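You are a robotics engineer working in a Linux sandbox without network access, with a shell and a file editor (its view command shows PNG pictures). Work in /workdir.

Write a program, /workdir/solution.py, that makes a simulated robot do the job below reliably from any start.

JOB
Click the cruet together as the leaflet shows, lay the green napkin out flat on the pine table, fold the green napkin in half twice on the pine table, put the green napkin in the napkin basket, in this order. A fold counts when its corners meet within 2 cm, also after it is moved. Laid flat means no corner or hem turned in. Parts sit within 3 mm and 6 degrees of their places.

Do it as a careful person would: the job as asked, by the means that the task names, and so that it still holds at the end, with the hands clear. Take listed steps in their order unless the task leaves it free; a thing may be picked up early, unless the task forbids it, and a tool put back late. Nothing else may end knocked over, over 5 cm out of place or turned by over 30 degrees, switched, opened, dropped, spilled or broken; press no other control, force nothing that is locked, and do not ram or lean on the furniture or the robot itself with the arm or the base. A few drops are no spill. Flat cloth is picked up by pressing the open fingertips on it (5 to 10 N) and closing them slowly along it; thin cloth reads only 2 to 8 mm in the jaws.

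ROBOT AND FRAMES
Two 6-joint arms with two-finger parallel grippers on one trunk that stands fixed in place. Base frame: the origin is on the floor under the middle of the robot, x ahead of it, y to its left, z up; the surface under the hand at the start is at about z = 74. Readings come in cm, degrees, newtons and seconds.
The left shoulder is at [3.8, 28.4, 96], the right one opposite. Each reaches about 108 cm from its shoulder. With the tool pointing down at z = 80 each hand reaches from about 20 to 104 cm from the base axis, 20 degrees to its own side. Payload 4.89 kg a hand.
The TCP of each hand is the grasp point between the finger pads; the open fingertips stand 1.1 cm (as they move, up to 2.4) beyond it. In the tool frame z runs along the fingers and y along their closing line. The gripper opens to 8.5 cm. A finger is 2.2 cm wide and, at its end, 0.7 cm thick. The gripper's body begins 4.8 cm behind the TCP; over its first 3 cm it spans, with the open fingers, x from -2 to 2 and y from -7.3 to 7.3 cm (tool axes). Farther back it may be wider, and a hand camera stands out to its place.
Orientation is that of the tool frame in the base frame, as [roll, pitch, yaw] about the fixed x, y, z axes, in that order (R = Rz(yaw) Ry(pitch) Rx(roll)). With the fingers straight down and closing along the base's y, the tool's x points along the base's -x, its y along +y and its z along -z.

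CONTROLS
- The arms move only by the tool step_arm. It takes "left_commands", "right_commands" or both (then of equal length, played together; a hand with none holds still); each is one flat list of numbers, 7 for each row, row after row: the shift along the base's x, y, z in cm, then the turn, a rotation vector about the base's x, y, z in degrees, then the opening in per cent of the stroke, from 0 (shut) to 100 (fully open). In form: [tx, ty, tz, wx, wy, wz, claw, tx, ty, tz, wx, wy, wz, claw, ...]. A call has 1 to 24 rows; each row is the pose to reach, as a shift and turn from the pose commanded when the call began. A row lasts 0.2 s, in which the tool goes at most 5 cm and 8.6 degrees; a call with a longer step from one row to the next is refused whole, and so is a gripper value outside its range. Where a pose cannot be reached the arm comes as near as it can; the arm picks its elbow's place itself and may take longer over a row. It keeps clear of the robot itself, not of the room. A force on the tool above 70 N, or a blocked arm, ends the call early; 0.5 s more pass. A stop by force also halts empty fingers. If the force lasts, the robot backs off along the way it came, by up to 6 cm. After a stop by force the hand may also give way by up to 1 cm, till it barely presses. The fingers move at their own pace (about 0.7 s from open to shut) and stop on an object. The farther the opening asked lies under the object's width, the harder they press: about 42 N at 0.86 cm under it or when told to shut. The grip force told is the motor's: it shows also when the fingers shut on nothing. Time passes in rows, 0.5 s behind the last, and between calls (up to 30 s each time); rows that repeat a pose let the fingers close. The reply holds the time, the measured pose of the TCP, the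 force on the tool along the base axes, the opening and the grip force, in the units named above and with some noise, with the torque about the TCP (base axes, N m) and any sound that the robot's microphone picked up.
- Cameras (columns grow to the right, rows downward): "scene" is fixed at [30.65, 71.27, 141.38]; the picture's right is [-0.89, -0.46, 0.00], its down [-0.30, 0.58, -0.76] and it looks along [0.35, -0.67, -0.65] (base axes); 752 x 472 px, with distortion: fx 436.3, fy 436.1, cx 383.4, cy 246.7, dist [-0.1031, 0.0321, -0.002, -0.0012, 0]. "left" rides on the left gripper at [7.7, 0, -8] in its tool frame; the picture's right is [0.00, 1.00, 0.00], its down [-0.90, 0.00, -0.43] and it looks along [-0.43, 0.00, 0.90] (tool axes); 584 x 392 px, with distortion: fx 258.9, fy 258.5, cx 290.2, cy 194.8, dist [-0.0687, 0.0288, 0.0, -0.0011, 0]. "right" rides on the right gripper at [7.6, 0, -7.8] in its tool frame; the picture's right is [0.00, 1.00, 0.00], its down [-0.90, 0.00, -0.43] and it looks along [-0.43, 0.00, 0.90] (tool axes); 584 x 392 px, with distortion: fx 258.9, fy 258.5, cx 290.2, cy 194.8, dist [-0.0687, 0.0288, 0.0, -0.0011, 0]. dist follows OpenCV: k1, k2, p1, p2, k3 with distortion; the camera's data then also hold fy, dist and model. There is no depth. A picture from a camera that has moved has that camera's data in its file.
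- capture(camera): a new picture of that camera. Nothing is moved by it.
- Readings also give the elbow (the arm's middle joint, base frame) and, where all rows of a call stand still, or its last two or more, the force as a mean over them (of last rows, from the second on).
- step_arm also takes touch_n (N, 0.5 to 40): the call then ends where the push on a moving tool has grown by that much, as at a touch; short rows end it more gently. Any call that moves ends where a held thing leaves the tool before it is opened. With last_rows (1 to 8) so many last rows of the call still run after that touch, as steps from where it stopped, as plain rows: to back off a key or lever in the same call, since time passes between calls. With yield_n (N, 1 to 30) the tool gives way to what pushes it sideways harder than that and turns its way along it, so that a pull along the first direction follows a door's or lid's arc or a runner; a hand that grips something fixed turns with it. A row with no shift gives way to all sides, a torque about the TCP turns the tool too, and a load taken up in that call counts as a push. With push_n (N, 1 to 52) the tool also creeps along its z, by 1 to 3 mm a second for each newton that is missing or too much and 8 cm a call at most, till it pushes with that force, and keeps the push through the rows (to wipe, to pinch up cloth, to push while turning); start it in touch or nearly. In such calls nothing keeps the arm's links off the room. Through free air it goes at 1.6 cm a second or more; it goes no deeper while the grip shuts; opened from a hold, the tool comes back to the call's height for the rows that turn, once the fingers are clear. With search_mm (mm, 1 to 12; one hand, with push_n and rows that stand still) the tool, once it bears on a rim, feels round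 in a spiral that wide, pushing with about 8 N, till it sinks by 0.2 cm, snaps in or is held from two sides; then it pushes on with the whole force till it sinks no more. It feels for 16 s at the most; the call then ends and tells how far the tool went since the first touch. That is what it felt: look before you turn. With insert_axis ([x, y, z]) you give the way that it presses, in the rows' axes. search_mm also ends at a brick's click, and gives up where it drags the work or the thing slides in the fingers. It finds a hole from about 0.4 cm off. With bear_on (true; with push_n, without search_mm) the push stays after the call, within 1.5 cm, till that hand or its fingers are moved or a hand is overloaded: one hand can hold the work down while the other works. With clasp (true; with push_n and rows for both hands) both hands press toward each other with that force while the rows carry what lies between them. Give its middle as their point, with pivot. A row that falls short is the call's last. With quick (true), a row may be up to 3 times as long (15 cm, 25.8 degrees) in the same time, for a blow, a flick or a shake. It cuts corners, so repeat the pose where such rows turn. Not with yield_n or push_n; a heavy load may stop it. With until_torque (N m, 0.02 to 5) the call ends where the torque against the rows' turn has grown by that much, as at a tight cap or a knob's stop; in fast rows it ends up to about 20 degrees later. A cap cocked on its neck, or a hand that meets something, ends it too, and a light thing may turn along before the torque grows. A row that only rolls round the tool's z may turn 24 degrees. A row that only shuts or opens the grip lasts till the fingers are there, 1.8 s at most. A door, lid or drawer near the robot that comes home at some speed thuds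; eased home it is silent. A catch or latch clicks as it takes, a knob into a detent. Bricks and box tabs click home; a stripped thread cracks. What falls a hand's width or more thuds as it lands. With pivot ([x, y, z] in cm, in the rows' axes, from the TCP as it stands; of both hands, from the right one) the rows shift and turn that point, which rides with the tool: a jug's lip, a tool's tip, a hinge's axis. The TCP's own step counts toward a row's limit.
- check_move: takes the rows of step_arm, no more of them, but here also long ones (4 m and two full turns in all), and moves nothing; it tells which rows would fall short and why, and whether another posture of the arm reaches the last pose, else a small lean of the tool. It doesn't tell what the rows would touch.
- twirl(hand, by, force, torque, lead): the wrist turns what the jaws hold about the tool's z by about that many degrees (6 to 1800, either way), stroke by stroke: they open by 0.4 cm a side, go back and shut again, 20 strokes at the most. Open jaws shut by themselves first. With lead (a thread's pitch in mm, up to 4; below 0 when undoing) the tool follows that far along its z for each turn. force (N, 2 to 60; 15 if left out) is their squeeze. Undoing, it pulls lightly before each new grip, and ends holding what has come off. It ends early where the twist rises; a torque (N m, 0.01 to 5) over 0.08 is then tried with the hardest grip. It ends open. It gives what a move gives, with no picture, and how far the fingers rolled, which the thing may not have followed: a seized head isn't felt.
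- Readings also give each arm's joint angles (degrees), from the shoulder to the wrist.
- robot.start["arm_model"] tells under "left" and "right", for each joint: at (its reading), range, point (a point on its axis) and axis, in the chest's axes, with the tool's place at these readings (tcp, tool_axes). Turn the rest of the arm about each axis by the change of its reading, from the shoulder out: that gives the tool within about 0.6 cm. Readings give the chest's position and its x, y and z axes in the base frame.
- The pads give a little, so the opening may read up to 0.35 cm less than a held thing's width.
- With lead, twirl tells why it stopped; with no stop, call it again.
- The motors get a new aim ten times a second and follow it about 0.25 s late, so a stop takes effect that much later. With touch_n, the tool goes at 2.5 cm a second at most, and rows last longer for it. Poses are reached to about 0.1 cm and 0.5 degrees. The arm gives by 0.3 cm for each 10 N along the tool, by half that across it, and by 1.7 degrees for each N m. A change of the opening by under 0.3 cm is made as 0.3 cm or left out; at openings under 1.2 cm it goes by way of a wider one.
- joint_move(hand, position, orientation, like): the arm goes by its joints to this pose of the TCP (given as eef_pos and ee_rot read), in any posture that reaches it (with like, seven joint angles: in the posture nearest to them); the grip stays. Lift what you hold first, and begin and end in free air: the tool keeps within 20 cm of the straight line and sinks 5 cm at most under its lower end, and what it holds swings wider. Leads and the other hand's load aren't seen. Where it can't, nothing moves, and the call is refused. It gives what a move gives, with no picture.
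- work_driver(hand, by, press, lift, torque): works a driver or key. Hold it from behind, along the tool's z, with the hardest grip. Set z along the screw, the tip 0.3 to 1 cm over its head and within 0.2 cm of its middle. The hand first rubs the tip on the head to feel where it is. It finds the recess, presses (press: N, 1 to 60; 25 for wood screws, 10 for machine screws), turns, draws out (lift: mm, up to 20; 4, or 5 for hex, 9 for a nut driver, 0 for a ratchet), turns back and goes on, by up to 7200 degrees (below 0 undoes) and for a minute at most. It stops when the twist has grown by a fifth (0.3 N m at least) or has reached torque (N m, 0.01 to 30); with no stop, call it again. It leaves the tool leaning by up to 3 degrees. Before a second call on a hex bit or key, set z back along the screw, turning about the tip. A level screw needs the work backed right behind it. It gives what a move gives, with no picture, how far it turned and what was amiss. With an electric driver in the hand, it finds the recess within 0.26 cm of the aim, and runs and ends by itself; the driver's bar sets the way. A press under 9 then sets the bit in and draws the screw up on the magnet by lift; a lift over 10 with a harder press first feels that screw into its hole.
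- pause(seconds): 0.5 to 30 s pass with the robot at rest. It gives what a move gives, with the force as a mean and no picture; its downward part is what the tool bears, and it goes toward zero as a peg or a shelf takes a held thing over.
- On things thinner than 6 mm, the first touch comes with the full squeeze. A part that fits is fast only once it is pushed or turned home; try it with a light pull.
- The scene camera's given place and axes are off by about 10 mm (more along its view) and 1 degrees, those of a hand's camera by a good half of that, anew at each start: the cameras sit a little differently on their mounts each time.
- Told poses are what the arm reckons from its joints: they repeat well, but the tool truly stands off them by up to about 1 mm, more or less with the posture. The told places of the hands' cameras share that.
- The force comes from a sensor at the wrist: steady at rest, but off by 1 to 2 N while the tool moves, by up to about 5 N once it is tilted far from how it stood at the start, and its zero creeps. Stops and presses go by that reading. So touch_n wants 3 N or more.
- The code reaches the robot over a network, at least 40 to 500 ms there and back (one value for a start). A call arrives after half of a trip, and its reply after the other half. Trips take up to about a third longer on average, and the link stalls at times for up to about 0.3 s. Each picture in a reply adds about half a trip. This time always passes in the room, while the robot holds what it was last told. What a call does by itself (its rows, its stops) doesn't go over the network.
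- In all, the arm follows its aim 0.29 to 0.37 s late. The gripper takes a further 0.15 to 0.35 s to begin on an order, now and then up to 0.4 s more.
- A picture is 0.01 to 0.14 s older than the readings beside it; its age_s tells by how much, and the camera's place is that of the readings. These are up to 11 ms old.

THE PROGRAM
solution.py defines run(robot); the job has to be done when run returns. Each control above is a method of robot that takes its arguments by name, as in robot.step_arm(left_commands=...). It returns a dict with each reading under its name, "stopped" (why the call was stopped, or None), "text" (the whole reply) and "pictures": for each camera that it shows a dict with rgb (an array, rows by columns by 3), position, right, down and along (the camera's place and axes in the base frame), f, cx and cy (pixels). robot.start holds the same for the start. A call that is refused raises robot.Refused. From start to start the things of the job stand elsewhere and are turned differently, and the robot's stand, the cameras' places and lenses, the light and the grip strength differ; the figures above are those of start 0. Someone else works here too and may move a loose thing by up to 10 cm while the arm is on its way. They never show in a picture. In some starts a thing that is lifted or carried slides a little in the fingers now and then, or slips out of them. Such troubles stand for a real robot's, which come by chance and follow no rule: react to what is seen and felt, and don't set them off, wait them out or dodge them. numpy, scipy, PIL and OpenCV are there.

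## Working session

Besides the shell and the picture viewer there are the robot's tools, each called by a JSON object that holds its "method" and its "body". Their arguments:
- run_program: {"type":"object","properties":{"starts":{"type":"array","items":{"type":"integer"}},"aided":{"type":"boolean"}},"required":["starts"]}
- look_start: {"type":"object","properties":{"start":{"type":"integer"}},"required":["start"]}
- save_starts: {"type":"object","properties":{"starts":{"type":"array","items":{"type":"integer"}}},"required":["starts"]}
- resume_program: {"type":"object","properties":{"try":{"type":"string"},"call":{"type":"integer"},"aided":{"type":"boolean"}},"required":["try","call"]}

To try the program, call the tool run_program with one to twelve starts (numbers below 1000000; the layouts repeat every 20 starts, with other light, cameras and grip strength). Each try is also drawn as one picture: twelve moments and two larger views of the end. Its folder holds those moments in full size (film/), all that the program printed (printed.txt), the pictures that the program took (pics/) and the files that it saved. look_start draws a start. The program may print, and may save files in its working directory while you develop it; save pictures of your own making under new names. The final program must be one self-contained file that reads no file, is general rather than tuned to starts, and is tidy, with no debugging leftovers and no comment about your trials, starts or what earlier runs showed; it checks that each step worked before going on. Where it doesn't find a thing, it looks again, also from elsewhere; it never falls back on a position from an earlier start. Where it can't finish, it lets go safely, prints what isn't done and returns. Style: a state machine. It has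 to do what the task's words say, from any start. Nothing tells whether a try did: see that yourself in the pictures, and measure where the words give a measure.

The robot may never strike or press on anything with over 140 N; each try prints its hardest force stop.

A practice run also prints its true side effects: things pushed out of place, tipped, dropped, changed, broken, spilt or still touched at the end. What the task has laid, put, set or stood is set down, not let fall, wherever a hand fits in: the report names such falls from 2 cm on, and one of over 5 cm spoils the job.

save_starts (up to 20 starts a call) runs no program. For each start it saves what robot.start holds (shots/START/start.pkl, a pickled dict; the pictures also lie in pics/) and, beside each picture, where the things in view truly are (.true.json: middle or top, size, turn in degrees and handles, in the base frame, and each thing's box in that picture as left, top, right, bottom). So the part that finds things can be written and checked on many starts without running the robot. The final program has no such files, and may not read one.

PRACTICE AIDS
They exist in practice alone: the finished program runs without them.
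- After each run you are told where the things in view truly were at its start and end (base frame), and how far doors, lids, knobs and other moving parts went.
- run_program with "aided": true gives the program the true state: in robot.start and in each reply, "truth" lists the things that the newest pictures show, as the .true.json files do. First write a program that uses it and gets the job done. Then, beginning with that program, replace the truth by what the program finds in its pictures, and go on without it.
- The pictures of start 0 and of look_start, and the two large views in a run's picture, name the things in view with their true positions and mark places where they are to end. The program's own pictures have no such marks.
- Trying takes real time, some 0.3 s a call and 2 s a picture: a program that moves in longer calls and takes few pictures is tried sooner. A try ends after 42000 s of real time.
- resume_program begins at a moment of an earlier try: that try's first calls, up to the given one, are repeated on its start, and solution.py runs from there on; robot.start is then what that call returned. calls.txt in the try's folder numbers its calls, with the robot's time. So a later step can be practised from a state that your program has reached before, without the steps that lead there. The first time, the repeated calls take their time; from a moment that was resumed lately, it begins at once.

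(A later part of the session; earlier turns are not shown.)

{"method": "run_program", "body": {"starts": [0,8,9,10], "aided": true}}

```text
start 0: the program ran to its end; ended at 84 s after 60 calls; force stops 0; side effects: none; picture: runs/009_start0/film.png
truly, at the start (base frame, cm): cruet stand middle [55.7, -12.3, 75.5], turned -4.0 degrees; cruet salt pot middle [63.7, -38.4, 76.9], turned -92.0 degrees; cruet pepper pot middle [63.9, -31.6, 76.9], turned -92.0 degrees; pick holder middle [71.2, -38.7, 77.1], turned -92.0 degrees; cruet handle middle [71.4, -31.9, 80.4], turned -92.0 degrees; white cruet top middle [56.4, -31.3, 75.1], turned -92.0 degrees; black cruet top middle [56.2, -38.1, 75.1], turned -92.0 degrees; green napkin middle [62.0, 8.2, 75.6], its own corners [[72.2, 11.2, 75.0], [68.3, 0.2, 74.1], [66.8, 0.4, 77.2], [47.0, 13.9, 74.1]], 38% lying open; pine table top [87.5, -20.5, 74.0], turned -90.0 degrees; linen basket top [59.5, 32.0, 74.5], turned -92.0 degrees; cruet tray middle [63.8, -35.0, 75.7], turned -92.0 degrees; napkin basket middle [59.5, 32.0, 76.0], turned -92.0 degrees
truly, at the end (base frame, cm): cruet stand middle [55.7, -12.3, 75.5], turned -4.0 degrees; cruet salt pot middle [63.7, -38.4, 76.9], turned -92.0 degrees; cruet handle middle [71.4, -31.9, 80.4], turned -92.0 degrees; white cruet top middle [56.4, -31.3, 75.1], turned -92.0 degrees; black cruet top middle [56.2, -38.1, 75.1], turned -92.0 degrees; green napkin middle [62.0, 8.2, 75.6], its own corners [[72.2, 11.2, 75.0], [68.3, 0.2, 74.1], [66.8, 0.4, 77.2], [47.0, 13.9, 74.1]], 38% lying open; pine table top [87.5, -20.5, 74.0], turned -90.0 degrees; linen basket top [59.5, 32.0, 74.5], turned -92.0 degrees; cruet tray middle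 [63.8, -35.0, 75.7], turned -92.0 degrees; napkin basket middle [59.5, 32.0, 76.0], turned -92.0 degrees

start 8: the program ran to its end; ended at 91 s after 60 calls; force stops 0; side effects: none; picture: runs/009_start8/film.png
truly, at the start (base frame, cm): cruet stand middle [68.4, -31.5, 75.5], turned -114.0 degrees; cruet salt pot middle [66.8, -52.0, 76.9], turned -88.0 degrees; cruet pepper pot middle [66.6, -45.2, 76.9], turned -88.0 degrees; pick holder middle [74.3, -51.7, 77.1], turned -88.0 degrees; cruet handle middle [74.1, -44.9, 80.4], turned -88.0 degrees; white cruet top middle [59.1, -45.4, 75.1], turned -88.0 degrees; black cruet top middle [59.3, -52.2, 75.1], turned -88.0 degrees; green napkin middle [67.0, -6.8, 75.6], its own corners [[77.2, -3.8, 75.0], [73.3, -14.8, 74.1], [71.8, -14.6, 77.2], [52.0, -1.1, 74.1]], 38% lying open; pine table top [92.5, -35.5, 74.0], turned -90.0 degrees; linen basket top [66.7, 17.5, 74.5], turned -90.0 degrees; napkin basket middle [66.7, 17.5, 76.0], turned -90.0 degrees; cruet tray middle [66.7, -48.6, 75.7], turned -88.0 degrees
truly, at the end (base frame, cm): cruet stand middle [68.4, -31.5, 75.5], turned -114.0 degrees; cruet salt pot middle [66.8, -52.0, 76.9], turned -88.0 degrees; cruet pepper pot middle [66.6, -45.2, 76.9], turned -88.0 degrees; pick holder middle [74.3, -51.7, 77.1], turned -88.0 degrees; cruet handle middle [74.1, -44.9, 80.4], turned -88.0 degrees; white cruet top middle [59.1, -45.4, 75.1], turned -88.0 degrees; black cruet top middle [59.3, -52.2, 75.1], turned -88.0 degrees; green napkin middle [67.0, -6.8, 75.6], its own corners [[77.2, -3.8, 75.0], [73.3, -14.8, 74.1], [71.8, -14.6, 77.2], [52.0, -1.1, 74.1]], 38% lying open; pine table top [92.5, -35.5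, 74.0], turned -90.0 degrees; cruet tray middle [66.7, -48.6, 75.7], turned -88.0 degrees; napkin basket middle [66.7, 17.5, 76.0], turned -90.0 degrees

start 9: the program ran to its end; ended at 84 s after 60 calls; force stops 0; side effects: none; picture: runs/009_start9/film.png
truly, at the start (base frame, cm): cruet stand middle [55.4, -27.6, 75.5], turned -48.0 degrees; cruet salt pot middle [54.4, -53.8, 76.9], turned -82.0 degrees; cruet pepper pot middle [53.4, -47.0, 76.9], turned -82.0 degrees; pick holder middle [61.8, -52.7, 77.1], turned -82.0 degrees; cruet handle middle [60.9, -46.0, 80.4], turned -82.0 degrees; white cruet top middle [46.0, -48.1, 75.1], turned -82.0 degrees; black cruet top middle [47.0, -54.9, 75.1], turned -82.0 degrees; green napkin middle [52.0, -6.8, 75.6], its own corners [[62.2, -3.8, 75.0], [58.3, -14.8, 74.1], [56.8, -14.6, 77.2], [37.0, -1.1, 74.1]], 38% lying open; pine table top [77.5, -35.5, 74.0], turned -90.0 degrees; linen basket top [49.2, 16.3, 74.5], turned -90.0 degrees; napkin basket middle [49.2, 16.3, 76.0], turned -90.0 degrees; cruet tray middle [53.9, -50.4, 75.7], turned -82.0 degrees
truly, at the end (base frame, cm): cruet stand middle [55.4, -27.6, 75.5], turned -48.0 degrees; cruet handle middle [60.9, -46.0, 80.4], turned -82.0 degrees; green napkin middle [52.0, -6.8, 75.6], its own corners [[62.2, -3.8, 75.0], [58.3, -14.8, 74.1], [56.8, -14.6, 77.2], [37.0, -1.1, 74.1]], 38% lying open; pine table top [77.5, -35.5, 74.0], turned -90.0 degrees; linen basket top [49.2, 16.3, 74.5], turned -90.0 degrees; cruet tray middle [53.9, -50.4, 75.7], turned -82.0 degrees; cruet leaflet middle [98.4, -24.1, 87.3], turned -103.0 degrees; napkin basket middle [49.2, 16.3, 76.0], turned -90.0 degrees

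start 10: the program ran to its end; ended at 95 s after 60 calls; force stops 0; side effects: none; picture: runs/009_start10/film.png
truly, at the start (base frame, cm): cruet stand middle [44.6, -28.7, 75.5], turned 63.0 degrees; cruet salt pot middle [45.5, -53.6, 76.9], turned -88.0 degrees; cruet pepper pot middle [45.2, -46.8, 76.9], turned -88.0 degrees; pick holder middle [53.0, -53.3, 77.1], turned -88.0 degrees; cruet handle middle [52.7, -46.5, 80.4], turned -88.0 degrees; white cruet top middle [37.7, -47.1, 75.1], turned -88.0 degrees; black cruet top middle [38.0, -53.9, 75.1], turned -88.0 degrees; green napkin middle [47.0, -6.8, 75.6], its own corners [[57.2, -3.8, 75.0], [53.3, -14.8, 74.1], [51.8, -14.6, 77.2], [32.0, -1.1, 74.1]], 38% lying open; pine table top [72.5, -35.5, 74.0], turned -90.0 degrees; linen basket top [45.6, 13.6, 74.5], turned -92.0 degrees; napkin basket middle [45.6, 13.6, 76.0], turned -92.0 degrees; cruet tray middle [45.4, -50.2, 75.7], turned -88.0 degrees
truly, at the end (base frame, cm): cruet stand middle [44.6, -28.7, 75.5], turned 63.0 degrees; cruet salt pot middle [45.5, -53.6, 76.9], turned -88.0 degrees; cruet pepper pot middle [45.2, -46.8, 76.9], turned -88.0 degrees; pick holder middle [53.0, -53.3, 77.1], turned -88.0 degrees; cruet handle middle [52.7, -46.5, 80.4], turned -88.0 degrees; white cruet top middle [37.7, -47.1, 75.1], turned -88.0 degrees; black cruet top middle [38.0, -53.9, 75.1], turned -88.0 degrees; green napkin middle [47.0, -6.8, 75.6], its own corners [[57.2, -3.8, 75.0], [53.3, -14.8, 74.1], [51.8, -14.6, 77.2], [32.0, -1.1, 74.1]], 38% lying open; pine table top [72.5, -35.5, 74.0], turned -90.0 degrees; linen basket top [45.6, 13.6, 74.5], turned -92.0 degrees; cruet tray middle [45.4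, -50.2, 75.7], turned -88.0 degrees; napkin basket middle [45.6, 13.6, 76.0], turned -92.0 degrees
```

```bash
cd /workdir; for r in runs/009*; do echo $r; grep -E "TOUCH|short" $r/log.txt | cut -c1-150;  grep margin $r/log.txt | tr '\n' ' '; done; ls runs/009_start0/pics | grep png | tr '\n' ' '; grep -E "pic|CAL|STAND|TRAY" runs/009_start0/log.txt | tr '\n' ' '
```

```text
runs/009_start0
TOUCH tube 77.03 [-0.6, 0.4, 1.7]
TOUCH a0 75.21 [-0.2, 0.7, 1.1]
TOUCH ring 76.31 [-0.3, 0.1, 0.9]
TOUCH plate 75.23 [0.4, 0.2, 0.2]
margin 10.48 margin 25.52 margin 26.22 margin 26.9 margin 33.43 margin 17.11 margin 10.42 margin 32.9 margin 15.63 margin 25.91 margin 23.69 margin 26.39 runs/009_start10
TOUCH tube 77.01 [0.4, -0.5, 1.7]
TOUCH a0 75.22 [-0.3, 0.5, -0.2]
TOUCH ring 76.33 [0.0, -0.2, 1.1]
TOUCH plate 75.21 [-0.2, -0.3, 0.3]
margin 14.74 margin 23.8 margin 30.6 margin 27.76 margin 35.34 margin 16.77 margin 28.1 margin 50.44 margin 34.61 margin 44.4 margin 42.74 margin 43.17 runs/009_start8
TOUCH tube 77.02 [0.4, 0.0, 1.0]
TOUCH a0 75.2 [0.1, 0.1, 1.3]
TOUCH ring 76.3 [0.6, -0.1, 1.5]
TOUCH plate 75.21 [-0.1, -0.4, 1.6]
margin -0.74 margin 12.06 margin 15.32 margin 14.39 margin 21.57 margin 4.05 margin 9.14 margin 32.35 margin 18.17 margin 26.84 margin 27.03 margin 24.1 runs/009_start9
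TOUCH tube 77.03 [0.2, 0.1, 0.8]
TOUCH a0 75.22 [0.3, 0.0, 0.1]
TOUCH ring 76.29 [0.0, 0.4, 0.7]
TOUCH plate 75.2 [-0.2, 0.2, 0.2]
margin 11.05 margin 21.22 margin 27.02 margin 24.73 margin 32.23 margin 13.88 margin 21.12 margin 43.98 margin 28.52 margin 38.0 margin 37.0 margin 36.31 000_left.png 000_right.png 000_scene.png 002_left.png 003_right.png 007_left.png 009_left.png 011_left.png 014_left.png 017_left.png 019_left.png 023_right.png 026_right.png 028_right.png 031_right.png 033_right.png 035_right.png 038_right.png 040_right.png 043_right.png 045_right.png 047_right.png 051_right.png 053_right.png 056_right.png    pic 3 left    pic 4 right CAL left    pic 7 left    pic 9 left    pic 11 left    pic 13 left    pic 15 left    pic 17 left CAL right    pic 20 right    pic 22 right    pic 24 right    pic 26 right    pic 28 right    pic 30 right STAND    pic 32 right    pic 34 right    pic 36 right    pic 38 right    pic 40 right TRAY    pic 43 right    pic 45 right    pic 47 right 
```

```bash
cd /workdir && ls -la . src tools runs && cat src/00_head.py src/10_rig.py src/20_view.py
```

```text
.:
total 56
drwxr-xr-x  9 agent agent  4096 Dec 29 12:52 .
drwxr-xr-x 22 root  root   4096 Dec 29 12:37 ..
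drwxr-xr-x  2 agent agent  4096 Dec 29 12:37 pics
drwxr-xr-x 36 agent agent  4096 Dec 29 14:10 runs
drwxr-xr-x 22 agent agent  4096 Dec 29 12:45 shots
-rw-r--r--  1 agent agent 12455 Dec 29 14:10 solution.py
drwxr-xr-x  2 agent agent  4096 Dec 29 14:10 src
drwxr-xr-x  3 agent agent  4096 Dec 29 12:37 start0
drwxr-xr-x  2 agent agent  4096 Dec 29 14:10 tools
drwxr-xr-x  2 agent agent  4096 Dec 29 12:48 v

runs:
total 144
drwxr-xr-x 36 agent agent 4096 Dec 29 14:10 .
drwxr-xr-x  9 agent agent 4096 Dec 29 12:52 ..
drwxr-xr-x  4 agent agent 4096 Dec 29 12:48 002_start0
drwxr-xr-x  4 agent agent 4096 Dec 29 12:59 003_start0
drwxr-xr-x  4 agent agent 4096 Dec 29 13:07 004_start0
drwxr-xr-x  4 agent agent 4096 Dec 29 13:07 004_start17
drwxr-xr-x  4 agent agent 4096 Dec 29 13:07 004_start3
drwxr-xr-x  4 agent agent 4096 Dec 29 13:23 005_start12
drwxr-xr-x  4 agent agent 4096 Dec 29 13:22 005_start13
drwxr-xr-x  4 agent agent 4096 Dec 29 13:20 005_start14
drwxr-xr-x  4 agent agent 4096 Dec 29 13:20 005_start15
drwxr-xr-x  4 agent agent 4096 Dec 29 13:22 005_start17
drwxr-xr-x  4 agent agent 4096 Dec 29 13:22 005_start3
drwxr-xr-x  4 agent agent 4096 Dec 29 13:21 005_start5
drwxr-xr-x  4 agent agent 4096 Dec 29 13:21 005_start6
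drwxr-xr-x  4 agent agent 4096 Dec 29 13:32 006_start0
drwxr-xr-x  4 agent agent 4096 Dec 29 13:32 006_start12
drwxr-xr-x  4 agent agent 4096 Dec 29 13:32 006_start13
drwxr-xr-x  4 agent agent 4096 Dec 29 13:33 006_start14
drwxr-xr-x  4 agent agent 4096 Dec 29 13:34 006_start15
drwxr-xr-x  4 agent agent 4096 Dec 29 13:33 006_start3
drwxr-xr-x  4 agent agent 4096 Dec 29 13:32 006_start5
drwxr-xr-x  4 agent agent 4096 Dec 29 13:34 006_start6
drwxr-xr-x  4 agent agent 4096 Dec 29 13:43 007_start15
drwxr-xr-x  4 agent agent 4096 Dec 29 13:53 008_start0
drwxr-xr-x  4 agent agent 4096 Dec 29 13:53 008_start12
drwxr-xr-x  4 agent agent 4096 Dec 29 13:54 008_start13
drwxr-xr-x  4 agent agent 4096 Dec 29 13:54 008_start14
drwxr-xr-x  4 agent agent 4096 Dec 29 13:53 008_start15
drwxr-xr-x  4 agent agent 4096 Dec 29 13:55 008_start3
drwxr-xr-x  4 agent agent 4096 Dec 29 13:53 008_start5
drwxr-xr-x  4 agent agent 4096 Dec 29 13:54 008_start6
drwxr-xr-x  4 agent agent 4096 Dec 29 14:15 009_start0
drwxr-xr-x  4 agent agent 4096 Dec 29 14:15 009_start10
drwxr-xr-x  4 agent agent 4096 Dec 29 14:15 009_start8
drwxr-xr-x  4 agent agent 4096 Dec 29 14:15 009_start9

src:
total 60
drwxr-xr-x 2 agent agent 4096 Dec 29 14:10 .
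drwxr-xr-x 9 agent agent 4096 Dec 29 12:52 ..
-rw-r--r-- 1 agent agent 1302 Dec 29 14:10 00_head.py
-rw-r--r-- 1 agent agent 7291 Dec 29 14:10 10_rig.py
-rw-r--r-- 1 agent agent 2342 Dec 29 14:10 20_view.py
-rw-r--r-- 1 agent agent 7729 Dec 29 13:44 dev_base.py
-rw-r--r-- 1 agent agent 1888 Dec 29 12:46 x0.py
-rw-r--r-- 1 agent agent 1405 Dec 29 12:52 x1.py
-rw-r--r-- 1 agent agent 1768 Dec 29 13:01 x2.py
-rw-r--r-- 1 agent agent 3342 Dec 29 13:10 x3.py
-rw-r--r-- 1 agent agent 1209 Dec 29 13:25 x4.py
-rw-r--r-- 1 agent agent 1399 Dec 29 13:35 x5.py
-rw-r--r-- 1 agent agent 1519 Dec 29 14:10 x6.py

tools:
total 24
drwxr-xr-x 2 agent agent 4096 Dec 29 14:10 .
drwxr-xr-x 9 agent agent 4096 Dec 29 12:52 ..
-rw-r--r-- 1 agent agent  550 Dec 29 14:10 build.py
-rw-r--r-- 1 agent agent 1214 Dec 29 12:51 cam.py
-rw-r--r-- 1 agent agent 1228 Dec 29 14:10 dev.py
-rw-r--r-- 1 agent agent  788 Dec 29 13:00 mont.py
"""Click the cruet together, lay the napkin flat, fold it twice and put it in the basket.

Lengths are in cm, angles in degrees and forces in N, all in the robot's base frame.
"""
from collections import namedtuple

import cv2
import numpy as np
from scipy import ndimage
from scipy.optimize import least_squares
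from scipy.spatial.transform import Rotation

LOG = open('log.txt', 'w')  # DEV
def log(*a): print(*[np.round(x, 2).tolist() if isinstance(x, (np.ndarray, float)) else x for x in a], file=LOG, flush=True)  # DEV
TRUTH = {}  # DEV

TABLE = 74.0
HANDS = ('left', 'right')
SIDE = {'left': 1, 'right': -1}
WIDE = 8.5
UP = np.array([0.0, 0.0, 1.0])


class Trouble(Exception):
    """A step cannot be finished."""


def unit(v):
    v = np.asarray(v, float)
    return v / max(np.linalg.norm(v), 1e-9)


def norm(v):
    return float(np.linalg.norm(v))


def heading(degrees):
    return np.array([np.cos(np.radians(degrees)), np.sin(np.radians(degrees))])


def bearing(v):
    return float(np.degrees(np.arctan2(v[1], v[0])))


def across(v):
    """The plane vector v, turned a quarter to the left."""
    return np.array([-v[1], v[0]])


def at(xy, z):
    return np.array([xy[0], xy[1], z], float)


def wrap(degrees, period=360):
    return (degrees + period / 2) % period - period / 2


# ---------------------------------------------------------------- arms

Pose = namedtuple('Pose', 'pos rot opening', defaults=(None, None, None))


def down(yaw=0.0, pitch=0.0, lean=(0.0, 0.0)):
    """Fingers down. At yaw 0 they close along y with the camera toward the robot. A positive
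    pitch swings them toward the camera's side; lean swings them toward the base's x and y."""
    turn = Rotation.from_rotvec([lean[1], -lean[0], 0], degrees=True)
    return (turn * Rotation.from_euler('yz', [pitch, yaw], degrees=True)).as_matrix() @ np.diag([-1.0, 1, -1])


def yaw_of(rot):
    return wrap(bearing(rot[:2, 1]) - 90)


def yaw_closing(direction, near=0.0):
    """The yaw nearest to `near` at which the fingers close along the direction."""
    return near + wrap(bearing(direction) - 90 - near, 180)


def tip(opening):
    """How far the fingertips stand beyond the TCP; they swing on an arc as they close."""
    return float(np.sqrt(5.715 ** 2 - (opening / 2 - 0.6) ** 2) - 3.3)


def reach_margin(hand, pos, rot):
    """How much the arm has to spare before it is stretched out."""
    wrist = pos - 24.2 * rot[:, 2] - [6.0, 42.0 * SIDE[hand], 96.0]
    radial = np.sqrt(max(wrist[0] ** 2 + wrist[1] ** 2 - 12.7 ** 2, 1.0))
    outward = heading(bearing(wrist) + SIDE[hand] * np.degrees(np.arctan2(12.7, radial)))
    link = unit([-rot[2, 2], rot[:2, 2] @ outward])
    return 81.6 - norm(np.array([radial, wrist[2]]) - 10.0 * link)


class Rig:
    """Both arms, moved along absolute poses."""

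    ROW = 0.2
    GIVE = 0.02

    def __init__(self, robot):
        self.robot = robot
        self.reply = robot.start
        if 'left_eef_pos' not in self.reply: self.reply = robot.pause(seconds=0.5)  # DEV
        self.aim = {h: Pose(*self.measured(h), 0.0 if self.grip(h) > 5 else self.width(h)) for h in HANDS}
        self.unsure = set()
        self.mount = {h: np.zeros(6) for h in HANDS}
        self.note(robot.start)  # DEV

    def note(self, o):  # DEV
        t = o.get('truth') or []  # DEV
        TRUTH.update({x['name']: x for x in (t['things'] if isinstance(t, dict) else t)})  # DEV

    def measured(self, hand):
        rot = Rotation.from_euler('xyz', self.reply[hand + '_ee_rot'], degrees=True).as_matrix()
        return np.array(self.reply[hand + '_eef_pos']), rot

    def pos(self, hand):
        return self.measured(hand)[0]

    def force(self, hand):
        return np.array(self.reply[hand + '_ft_force'])

    def width(self, hand):
        return self.reply[hand + '_gripper_width']

    def grip(self, hand):
        return self.reply[hand + '_grasp_force']

    def sounds(self):
        lines = self.reply['text'].lower().split('\n')
        return ' '.join(line for line in lines if not line.startswith(HANDS))

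    def move(self, paths, speed=20.0, hold=0, jaw_speed=None, **options):
        """Lead the hands together through their lists of poses; a field left out stays as it is.
        Returns None, or why the move ended early."""
        rows = self._rows(paths, speed, jaw_speed)
        rows += [rows[-1]] * hold
        for first in range(0, len(rows), 24):
            reason = self._play(rows[first:first + 24], options)
            if reason:
                return reason
        return None

    def go(self, hand, pos=None, rot=None, opening=None, **options):
        return self.move({hand: [Pose(pos, rot, opening)]}, **options)

    def shift(self, hands, step, opening=None, **options):
        hands = [hands] if isinstance(hands, str) else hands
        return self.move({h: [Pose(self.aim[h].pos + step, None, opening)] for h in hands}, **options)

    def go_exactly(self, hand, pos, rot=None, opening=None, speed=15.0):
        """Move through free air and take out what error is left."""
        reason = self.go(hand, pos, rot, opening, speed=speed, hold=2)
        if not reason and norm(self.pos(hand) - pos) > 0.025:
            self.aim[hand] = self.aim[hand]._replace(pos=self.pos(hand))
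            reason = self.go(hand, pos, hold=1)
        return reason

    def look(self, camera):
        reply = self.robot.capture(camera=camera)
        self.note(reply)  # DEV
        log('   pic', self.robot._n, camera)  # DEV
        return View(reply['pictures'][camera], self.mount.get(camera), camera)

    def _rows(self, paths, speed, jaw_speed):
        rows, last = [], {h: self.aim[h] for h in paths}
        for poses in zip(*paths.values()):
            goal = {h: Pose(*(old if new is None else new for old, new in zip(last[h], pose)))
                    for h, pose in zip(paths, poses)}
            step = {h: np.asarray(goal[h].pos, float) - last[h].pos for h in paths}
            turn = {h: Rotation.from_matrix(goal[h].rot @ last[h].rot.T).as_rotvec(degrees=True) for h in paths}
            jaws = {h: goal[h].opening - last[h].opening for h in paths}
            count = max(max(norm(step[h]) / (speed * self.ROW), norm(turn[h]) / 8.0,
                            abs(jaws[h]) / (jaw_speed * self.ROW) if jaw_speed else 0.0) for h in paths)
            count = max(1, int(np.ceil(count - 1e-6)))
            for share in np.arange(1, count + 1) / count:
                rows.append({h: Pose(last[h].pos + share * step[h],
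                                     Rotation.from_rotvec(share * turn[h], degrees=True).as_matrix() @ last[h].rot,
                                     last[h].opening + jaws[h] * (share if jaw_speed else 1.0)) for h in paths})
            last = rows[-1]
        return rows

    def _play(self, rows, options):
        commands = {}
        for hand in rows[0]:
            flat, base = [], self.aim[hand]
            for pos, rot, opening in (row[hand] for row in rows):
                turn = Rotation.from_matrix(rot @ base.rot.T).as_rotvec(degrees=True)
                flat += [*(pos - base.pos), *turn, np.clip(100 * opening / WIDE, 0, 100)]
            commands[hand + '_commands'] = [float(x) for x in flat]
        self.reply = self.robot.step_arm(**commands, **options)
        reason = self.reply['stopped']
        for hand, goal in rows[-1].items():
            pos, rot = self.measured(hand)
            force = self.force(hand)
            loaded = norm(force) > 3
            yielded = pos - self.GIVE * force * loaded
            turned = np.degrees(Rotation.from_matrix(rot @ goal.rot.T).magnitude()) > 3
            short = norm(yielded - goal.pos) > 1.2 or turned
            if self.reply['stopped'] or short or 'push_n' in options:
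                goal = Pose(yielded, rot if turned else goal.rot, goal.opening)
                self.unsure.add(hand)
                if short and not reason and 'push_n' not in options:
                    reason = 'fell short'
            elif hand in self.unsure and not loaded:
                goal = goal._replace(pos=pos)
                self.unsure.discard(hand)
            self.aim[hand] = goal
        o = self.reply; extra = [l[:160] for l in o['text'].split('\n') if not l.startswith(('left', 'right', 'chest', 'time', 'stopped', 'stops so'))]  # DEV
        log(f"#{self.robot._n} t={o['time']}", *[f"{h[0]} {o[h+'_eef_pos']} F{o[h+'_ft_force']} w{o[h+'_gripper_width']} g{o[h+'_grasp_force']}" for h in rows[0]], ' '.join(options), (reason or '')[:75], extra or '')  # DEV
        return reason


# ---------------------------------------------------------------- cameras

CAMERA_PLACE = np.array([7.7, 0.0, -7.9])
CAMERA_AXIS = np.array([-0.43, 0.0, 0.903])


def camera_pose(target, distance, yaw=0.0, pitch=25.5):
    """The pose at which a hand's camera faces the target; at the default pitch it looks straight down."""
    rot = down(yaw, pitch)
    return Pose(np.asarray(target, float) - rot @ (distance * CAMERA_AXIS + CAMERA_PLACE), rot)


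class View:
    """A picture with its camera, corrected by the error of its mount (shift and turn in camera axes)."""

    def __init__(self, picture, mount=None, name=''):
        self.name = name
        self.rgb = np.ascontiguousarray(picture['rgb'])
        self.matrix = np.array([[picture['f'], 0, picture['cx']],
                                [0, picture.get('fy', picture['f']), picture['cy']], [0, 0, 1.0]])
        self.dist = np.array(picture.get('dist', np.zeros(5)), float)
        self.told = np.array(picture['position'], float), np.array([picture[k] for k in ('right', 'down', 'along')]).T
        self.remount(np.zeros(6) if mount is None else mount)

    def remount(self, mount):
        origin, axes = self.told
        self.origin = origin + axes @ mount[:3]
        self.axes = axes @ Rotation.from_rotvec(mount[3:], degrees=True).as_matrix()

    def project(self, points):
        local = (np.asarray(points, float) - self.origin) @ self.axes
        depth = np.maximum(local[..., 2], 1e-3)
        x, y = np.clip(local[..., 0] / depth, -2, 2), np.clip(local[..., 1] / depth, -2, 2)
        k1, k2, p1, p2, k3 = self.dist
        r = x * x + y * y
        scale = 1 + r * (k1 + r * (k2 + r * k3))
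        bent = np.stack([x * scale + 2 * p1 * x * y + p2 * (r + 2 * x * x),
                         y * scale + p1 * (r + 2 * y * y) + 2 * p2 * x * y], -1)
        return bent * np.diag(self.matrix)[:2] + self.matrix[:2, 2]

    def local_rays(self, pixels):
        flat = cv2.undistortPoints(np.asarray(pixels, float).reshape(-1, 1, 2), self.matrix, self.dist)[:, 0]
        rays = np.column_stack([flat, np.ones(len(flat))])
        return rays / np.linalg.norm(rays, axis=1, keepdims=True)

    def on_plane(self, pixels, z):
        rays = self.local_rays(pixels) @ self.axes.T
        return self.origin + rays * ((z - self.origin[2]) / rays[:, 2])[:, None]
```

```bash
cd /workdir && cat tools/dev.py tools/build.py tools/mont.py && cat src/x6.py
```

```text
import sys,glob,json,os,types,pickle,numpy as np,cv2
_s=''.join(open(m).read() for m in sorted(glob.glob('/workdir/src/[0-9][0-9]_*.py'))).replace("open('log.txt', 'w')","__import__('sys').stdout if __import__('os').environ.get('V') else open('/dev/null','w')")
exec(compile(_s,'sol','exec'),globals())
def load(path,mount=None):
    d=json.load(open(path.replace('.png','.json'))); d['rgb']=cv2.imread(path)[:,:,::-1].copy()
    return View(d,mount,os.path.basename(path)[4:-4].split('_')[-1])
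def truth0(i):
    th={}
    for c in ('scene','left','right'):
        for t in json.load(open(f'/workdir/shots/{i%20}/pics/000_{c}.true.json'))['things']: th[t['name']]=t
    return th
def sheet(ims,cols,path='/workdir/v/a.png',s=1):
    ims=[np.dstack([i]*3) if i.ndim==2 else i for i in ims]
    ims=[cv2.resize(np.clip(i,0,255).astype(np.uint8),None,fx=s,fy=s,interpolation=cv2.INTER_AREA if s<1 else cv2.INTER_CUBIC) for i in ims]
    H=max(i.shape[0] for i in ims); W=max(i.shape[1] for i in ims)
    ims=[cv2.copyMakeBorder(i,0,H-i.shape[0]+2,0,W-i.shape[1]+2,0) for i in ims]
    while len(ims)%cols: ims.append(ims[0]*0)
    cv2.imwrite(path,np.vstack([np.hstack(ims[i:i+cols]) for i in range(0,len(ims),cols)])[:,:,::-1])
import sys,glob,re
# build.py [final | experiment files...]
mods=sorted(glob.glob('/workdir/src/[0-9][0-9]_*.py'))
s=''.join(open(m).read() for m in mods)
if sys.argv[1:]==['final']:
    s=''.join(l for l in s.splitlines(True) if not l.rstrip().endswith('# DEV'))
    s=re.sub(r'\n{4,}','\n\n\n',s); s=re.sub(r'\n\n\n(    def |TABLE)',r'\n\n\1',s).rstrip()+'\n'
else:
    for x in sys.argv[1:]: s+='\n'+open('/workdir/src/'+x+'.py').read()
open('/workdir/solution.py','w').write(s)
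compile(s,'solution.py','exec'); print(len(s.splitlines()),'lines')
import sys,cv2,glob,numpy as np,os
# usage: mont.py run cols scale names...
run=glob.glob(f'runs/{sys.argv[1]}*')[0]; cols=int(sys.argv[2]); s=float(sys.argv[3])
fs=[]
for n in sys.argv[4:]: fs+=sorted(glob.glob(f'{run}/pics/{n}*.png')) or sorted(glob.glob(f'{run}/{n}*.png'))
ims=[]
for f in fs:
    im=cv2.imread(f); k=s*584/im.shape[1]; im=cv2.resize(im,None,fx=k,fy=k,interpolation=cv2.INTER_AREA if k<1 else cv2.INTER_CUBIC)
    cv2.putText(im,os.path.basename(f)[:-4],(4,14),0,.5,(255,255,0),1); ims.append(im)
H=max(i.shape[0] for i in ims); W=max(i.shape[1] for i in ims)
ims=[cv2.copyMakeBorder(i,0,H-i.shape[0],0,W-i.shape[1],0) for i in ims]
while len(ims)%cols: ims.append(ims[0]*0)
cv2.imwrite('v/a.png',np.vstack([np.hstack(ims[i:i+cols]) for i in range(0,len(ims),cols)]))
def run(robot):
    r=Rig(robot); T=TRUTH
    r.move({h:[camera_pose([60,y,TABLE],46)._replace(opening=WIDE)] for h,y in(('left',14),('right',-34))},hold=1)
    r.look('left'); r.look('right')
    nap=np.array(T['green napkin']['centre']); s=np.array(T['cruet stand']['centre']); t=np.array(T['cruet tray']['centre'])
    for h,tg in(('left',nap),('right',(nap+s)/2)):
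        o='left' if h=='right' else 'right'
        r.go(o,[50,45*SIDE[o],105],down())
        log('CAL',h)
        for yaw,pitch,d in((0,25,28),(45,-8,28),(80,18,28),(0,0,26),(-45,-8,28),(-80,18,28)):
            p=camera_pose(tg,d,yaw,pitch); log('margin',reach_margin(h,p.pos,p.rot))
            r.move({h:[p]},hold=1); r.look(h)
    h='right'; log('STAND')
    for yaw,pitch,d in((-60,25.5,19),(0,25.5,19),(60,25.5,19),(0,0,19),(0,-20,19)):
        r.move({h:[camera_pose(s,d,yaw,pitch)]},hold=1); r.look(h)
    r.shift(h,UP*12); log('TRAY')
    for yaw,pitch,d in((0,25.5,28),(0,0,30),(-60,25.5,28)):
        r.move({h:[camera_pose(t,d,yaw,pitch)]},hold=1); r.look(h)
    # heights by touch
    y=T['cruet stand']['yaw']; log(T['cruet stand'])
    r.go(h,at(s,95),down(),0.0)
    for name,xy,z in(('tube',s[:2],77.5),('a0',s[:2]+3.6*heading(y+90),77),('ring',s[:2]+5.2*heading(y+90),77),('plate',s[:2]+4.4*heading(y+30),77)):
        r.move({h:[Pose(at(xy,81)),Pose(at(xy,z+2.4),down(yaw_closing(xy-s[:2]+1e-3)))]})
        r.go(h,at(xy,76),speed=2,touch_n=3); log('TOUCH',name,r.pos(h)[2]-2.37,r.force(h)); r.shift(h,UP*3)
    r.shift(h,UP*10)
```

```bash
cd /workdir && grep -v '^#' runs/009_start0/log.txt | head -70; python3 tools/mont.py 009_start0 3 0.9 038 040 042 044 047 051 054 056 002; ls runs/009_start0/pics | grep png | tr '\n' ' '
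```

```text
   pic 3 left
   pic 4 right
CAL left
margin 10.48
   pic 7 left
margin 25.52
   pic 9 left
margin 26.22
   pic 11 left
margin 26.9
   pic 13 left
margin 33.43
   pic 15 left
margin 17.11
   pic 17 left
CAL right
margin 10.42
   pic 20 right
margin 32.9
   pic 22 right
margin 15.63
   pic 24 right
margin 25.91
   pic 26 right
margin 23.69
   pic 28 right
margin 26.39
   pic 30 right
STAND
   pic 32 right
   pic 34 right
   pic 36 right
   pic 38 right
   pic 40 right
TRAY
   pic 43 right
   pic 45 right
   pic 47 right
{'name': 'cruet stand', 'centre': [55.7, -12.3, 75.5], 'size': [11.6, 11.6, 3.0], 'yaw': -4.0, 'tilt': 0, 'foot_top_z': [74.0, 77.0]}
TOUCH tube 77.03 [-0.6, 0.4, 1.7]
TOUCH a0 75.21 [-0.2, 0.7, 1.1]
TOUCH ring 76.31 [-0.3, 0.1, 0.9]
TOUCH plate 75.23 [0.4, 0.2, 0.2]
000_left.png 000_right.png 000_scene.png 002_left.png 003_right.png 007_left.png 009_left.png 011_left.png 014_left.png 017_left.png 019_left.png 023_right.png 026_right.png 028_right.png 031_right.png 033_right.png 035_right.png 038_right.png 040_right.png 043_right.png 045_right.png 047_right.png 051_right.png 053_right.png 056_right.png 
```

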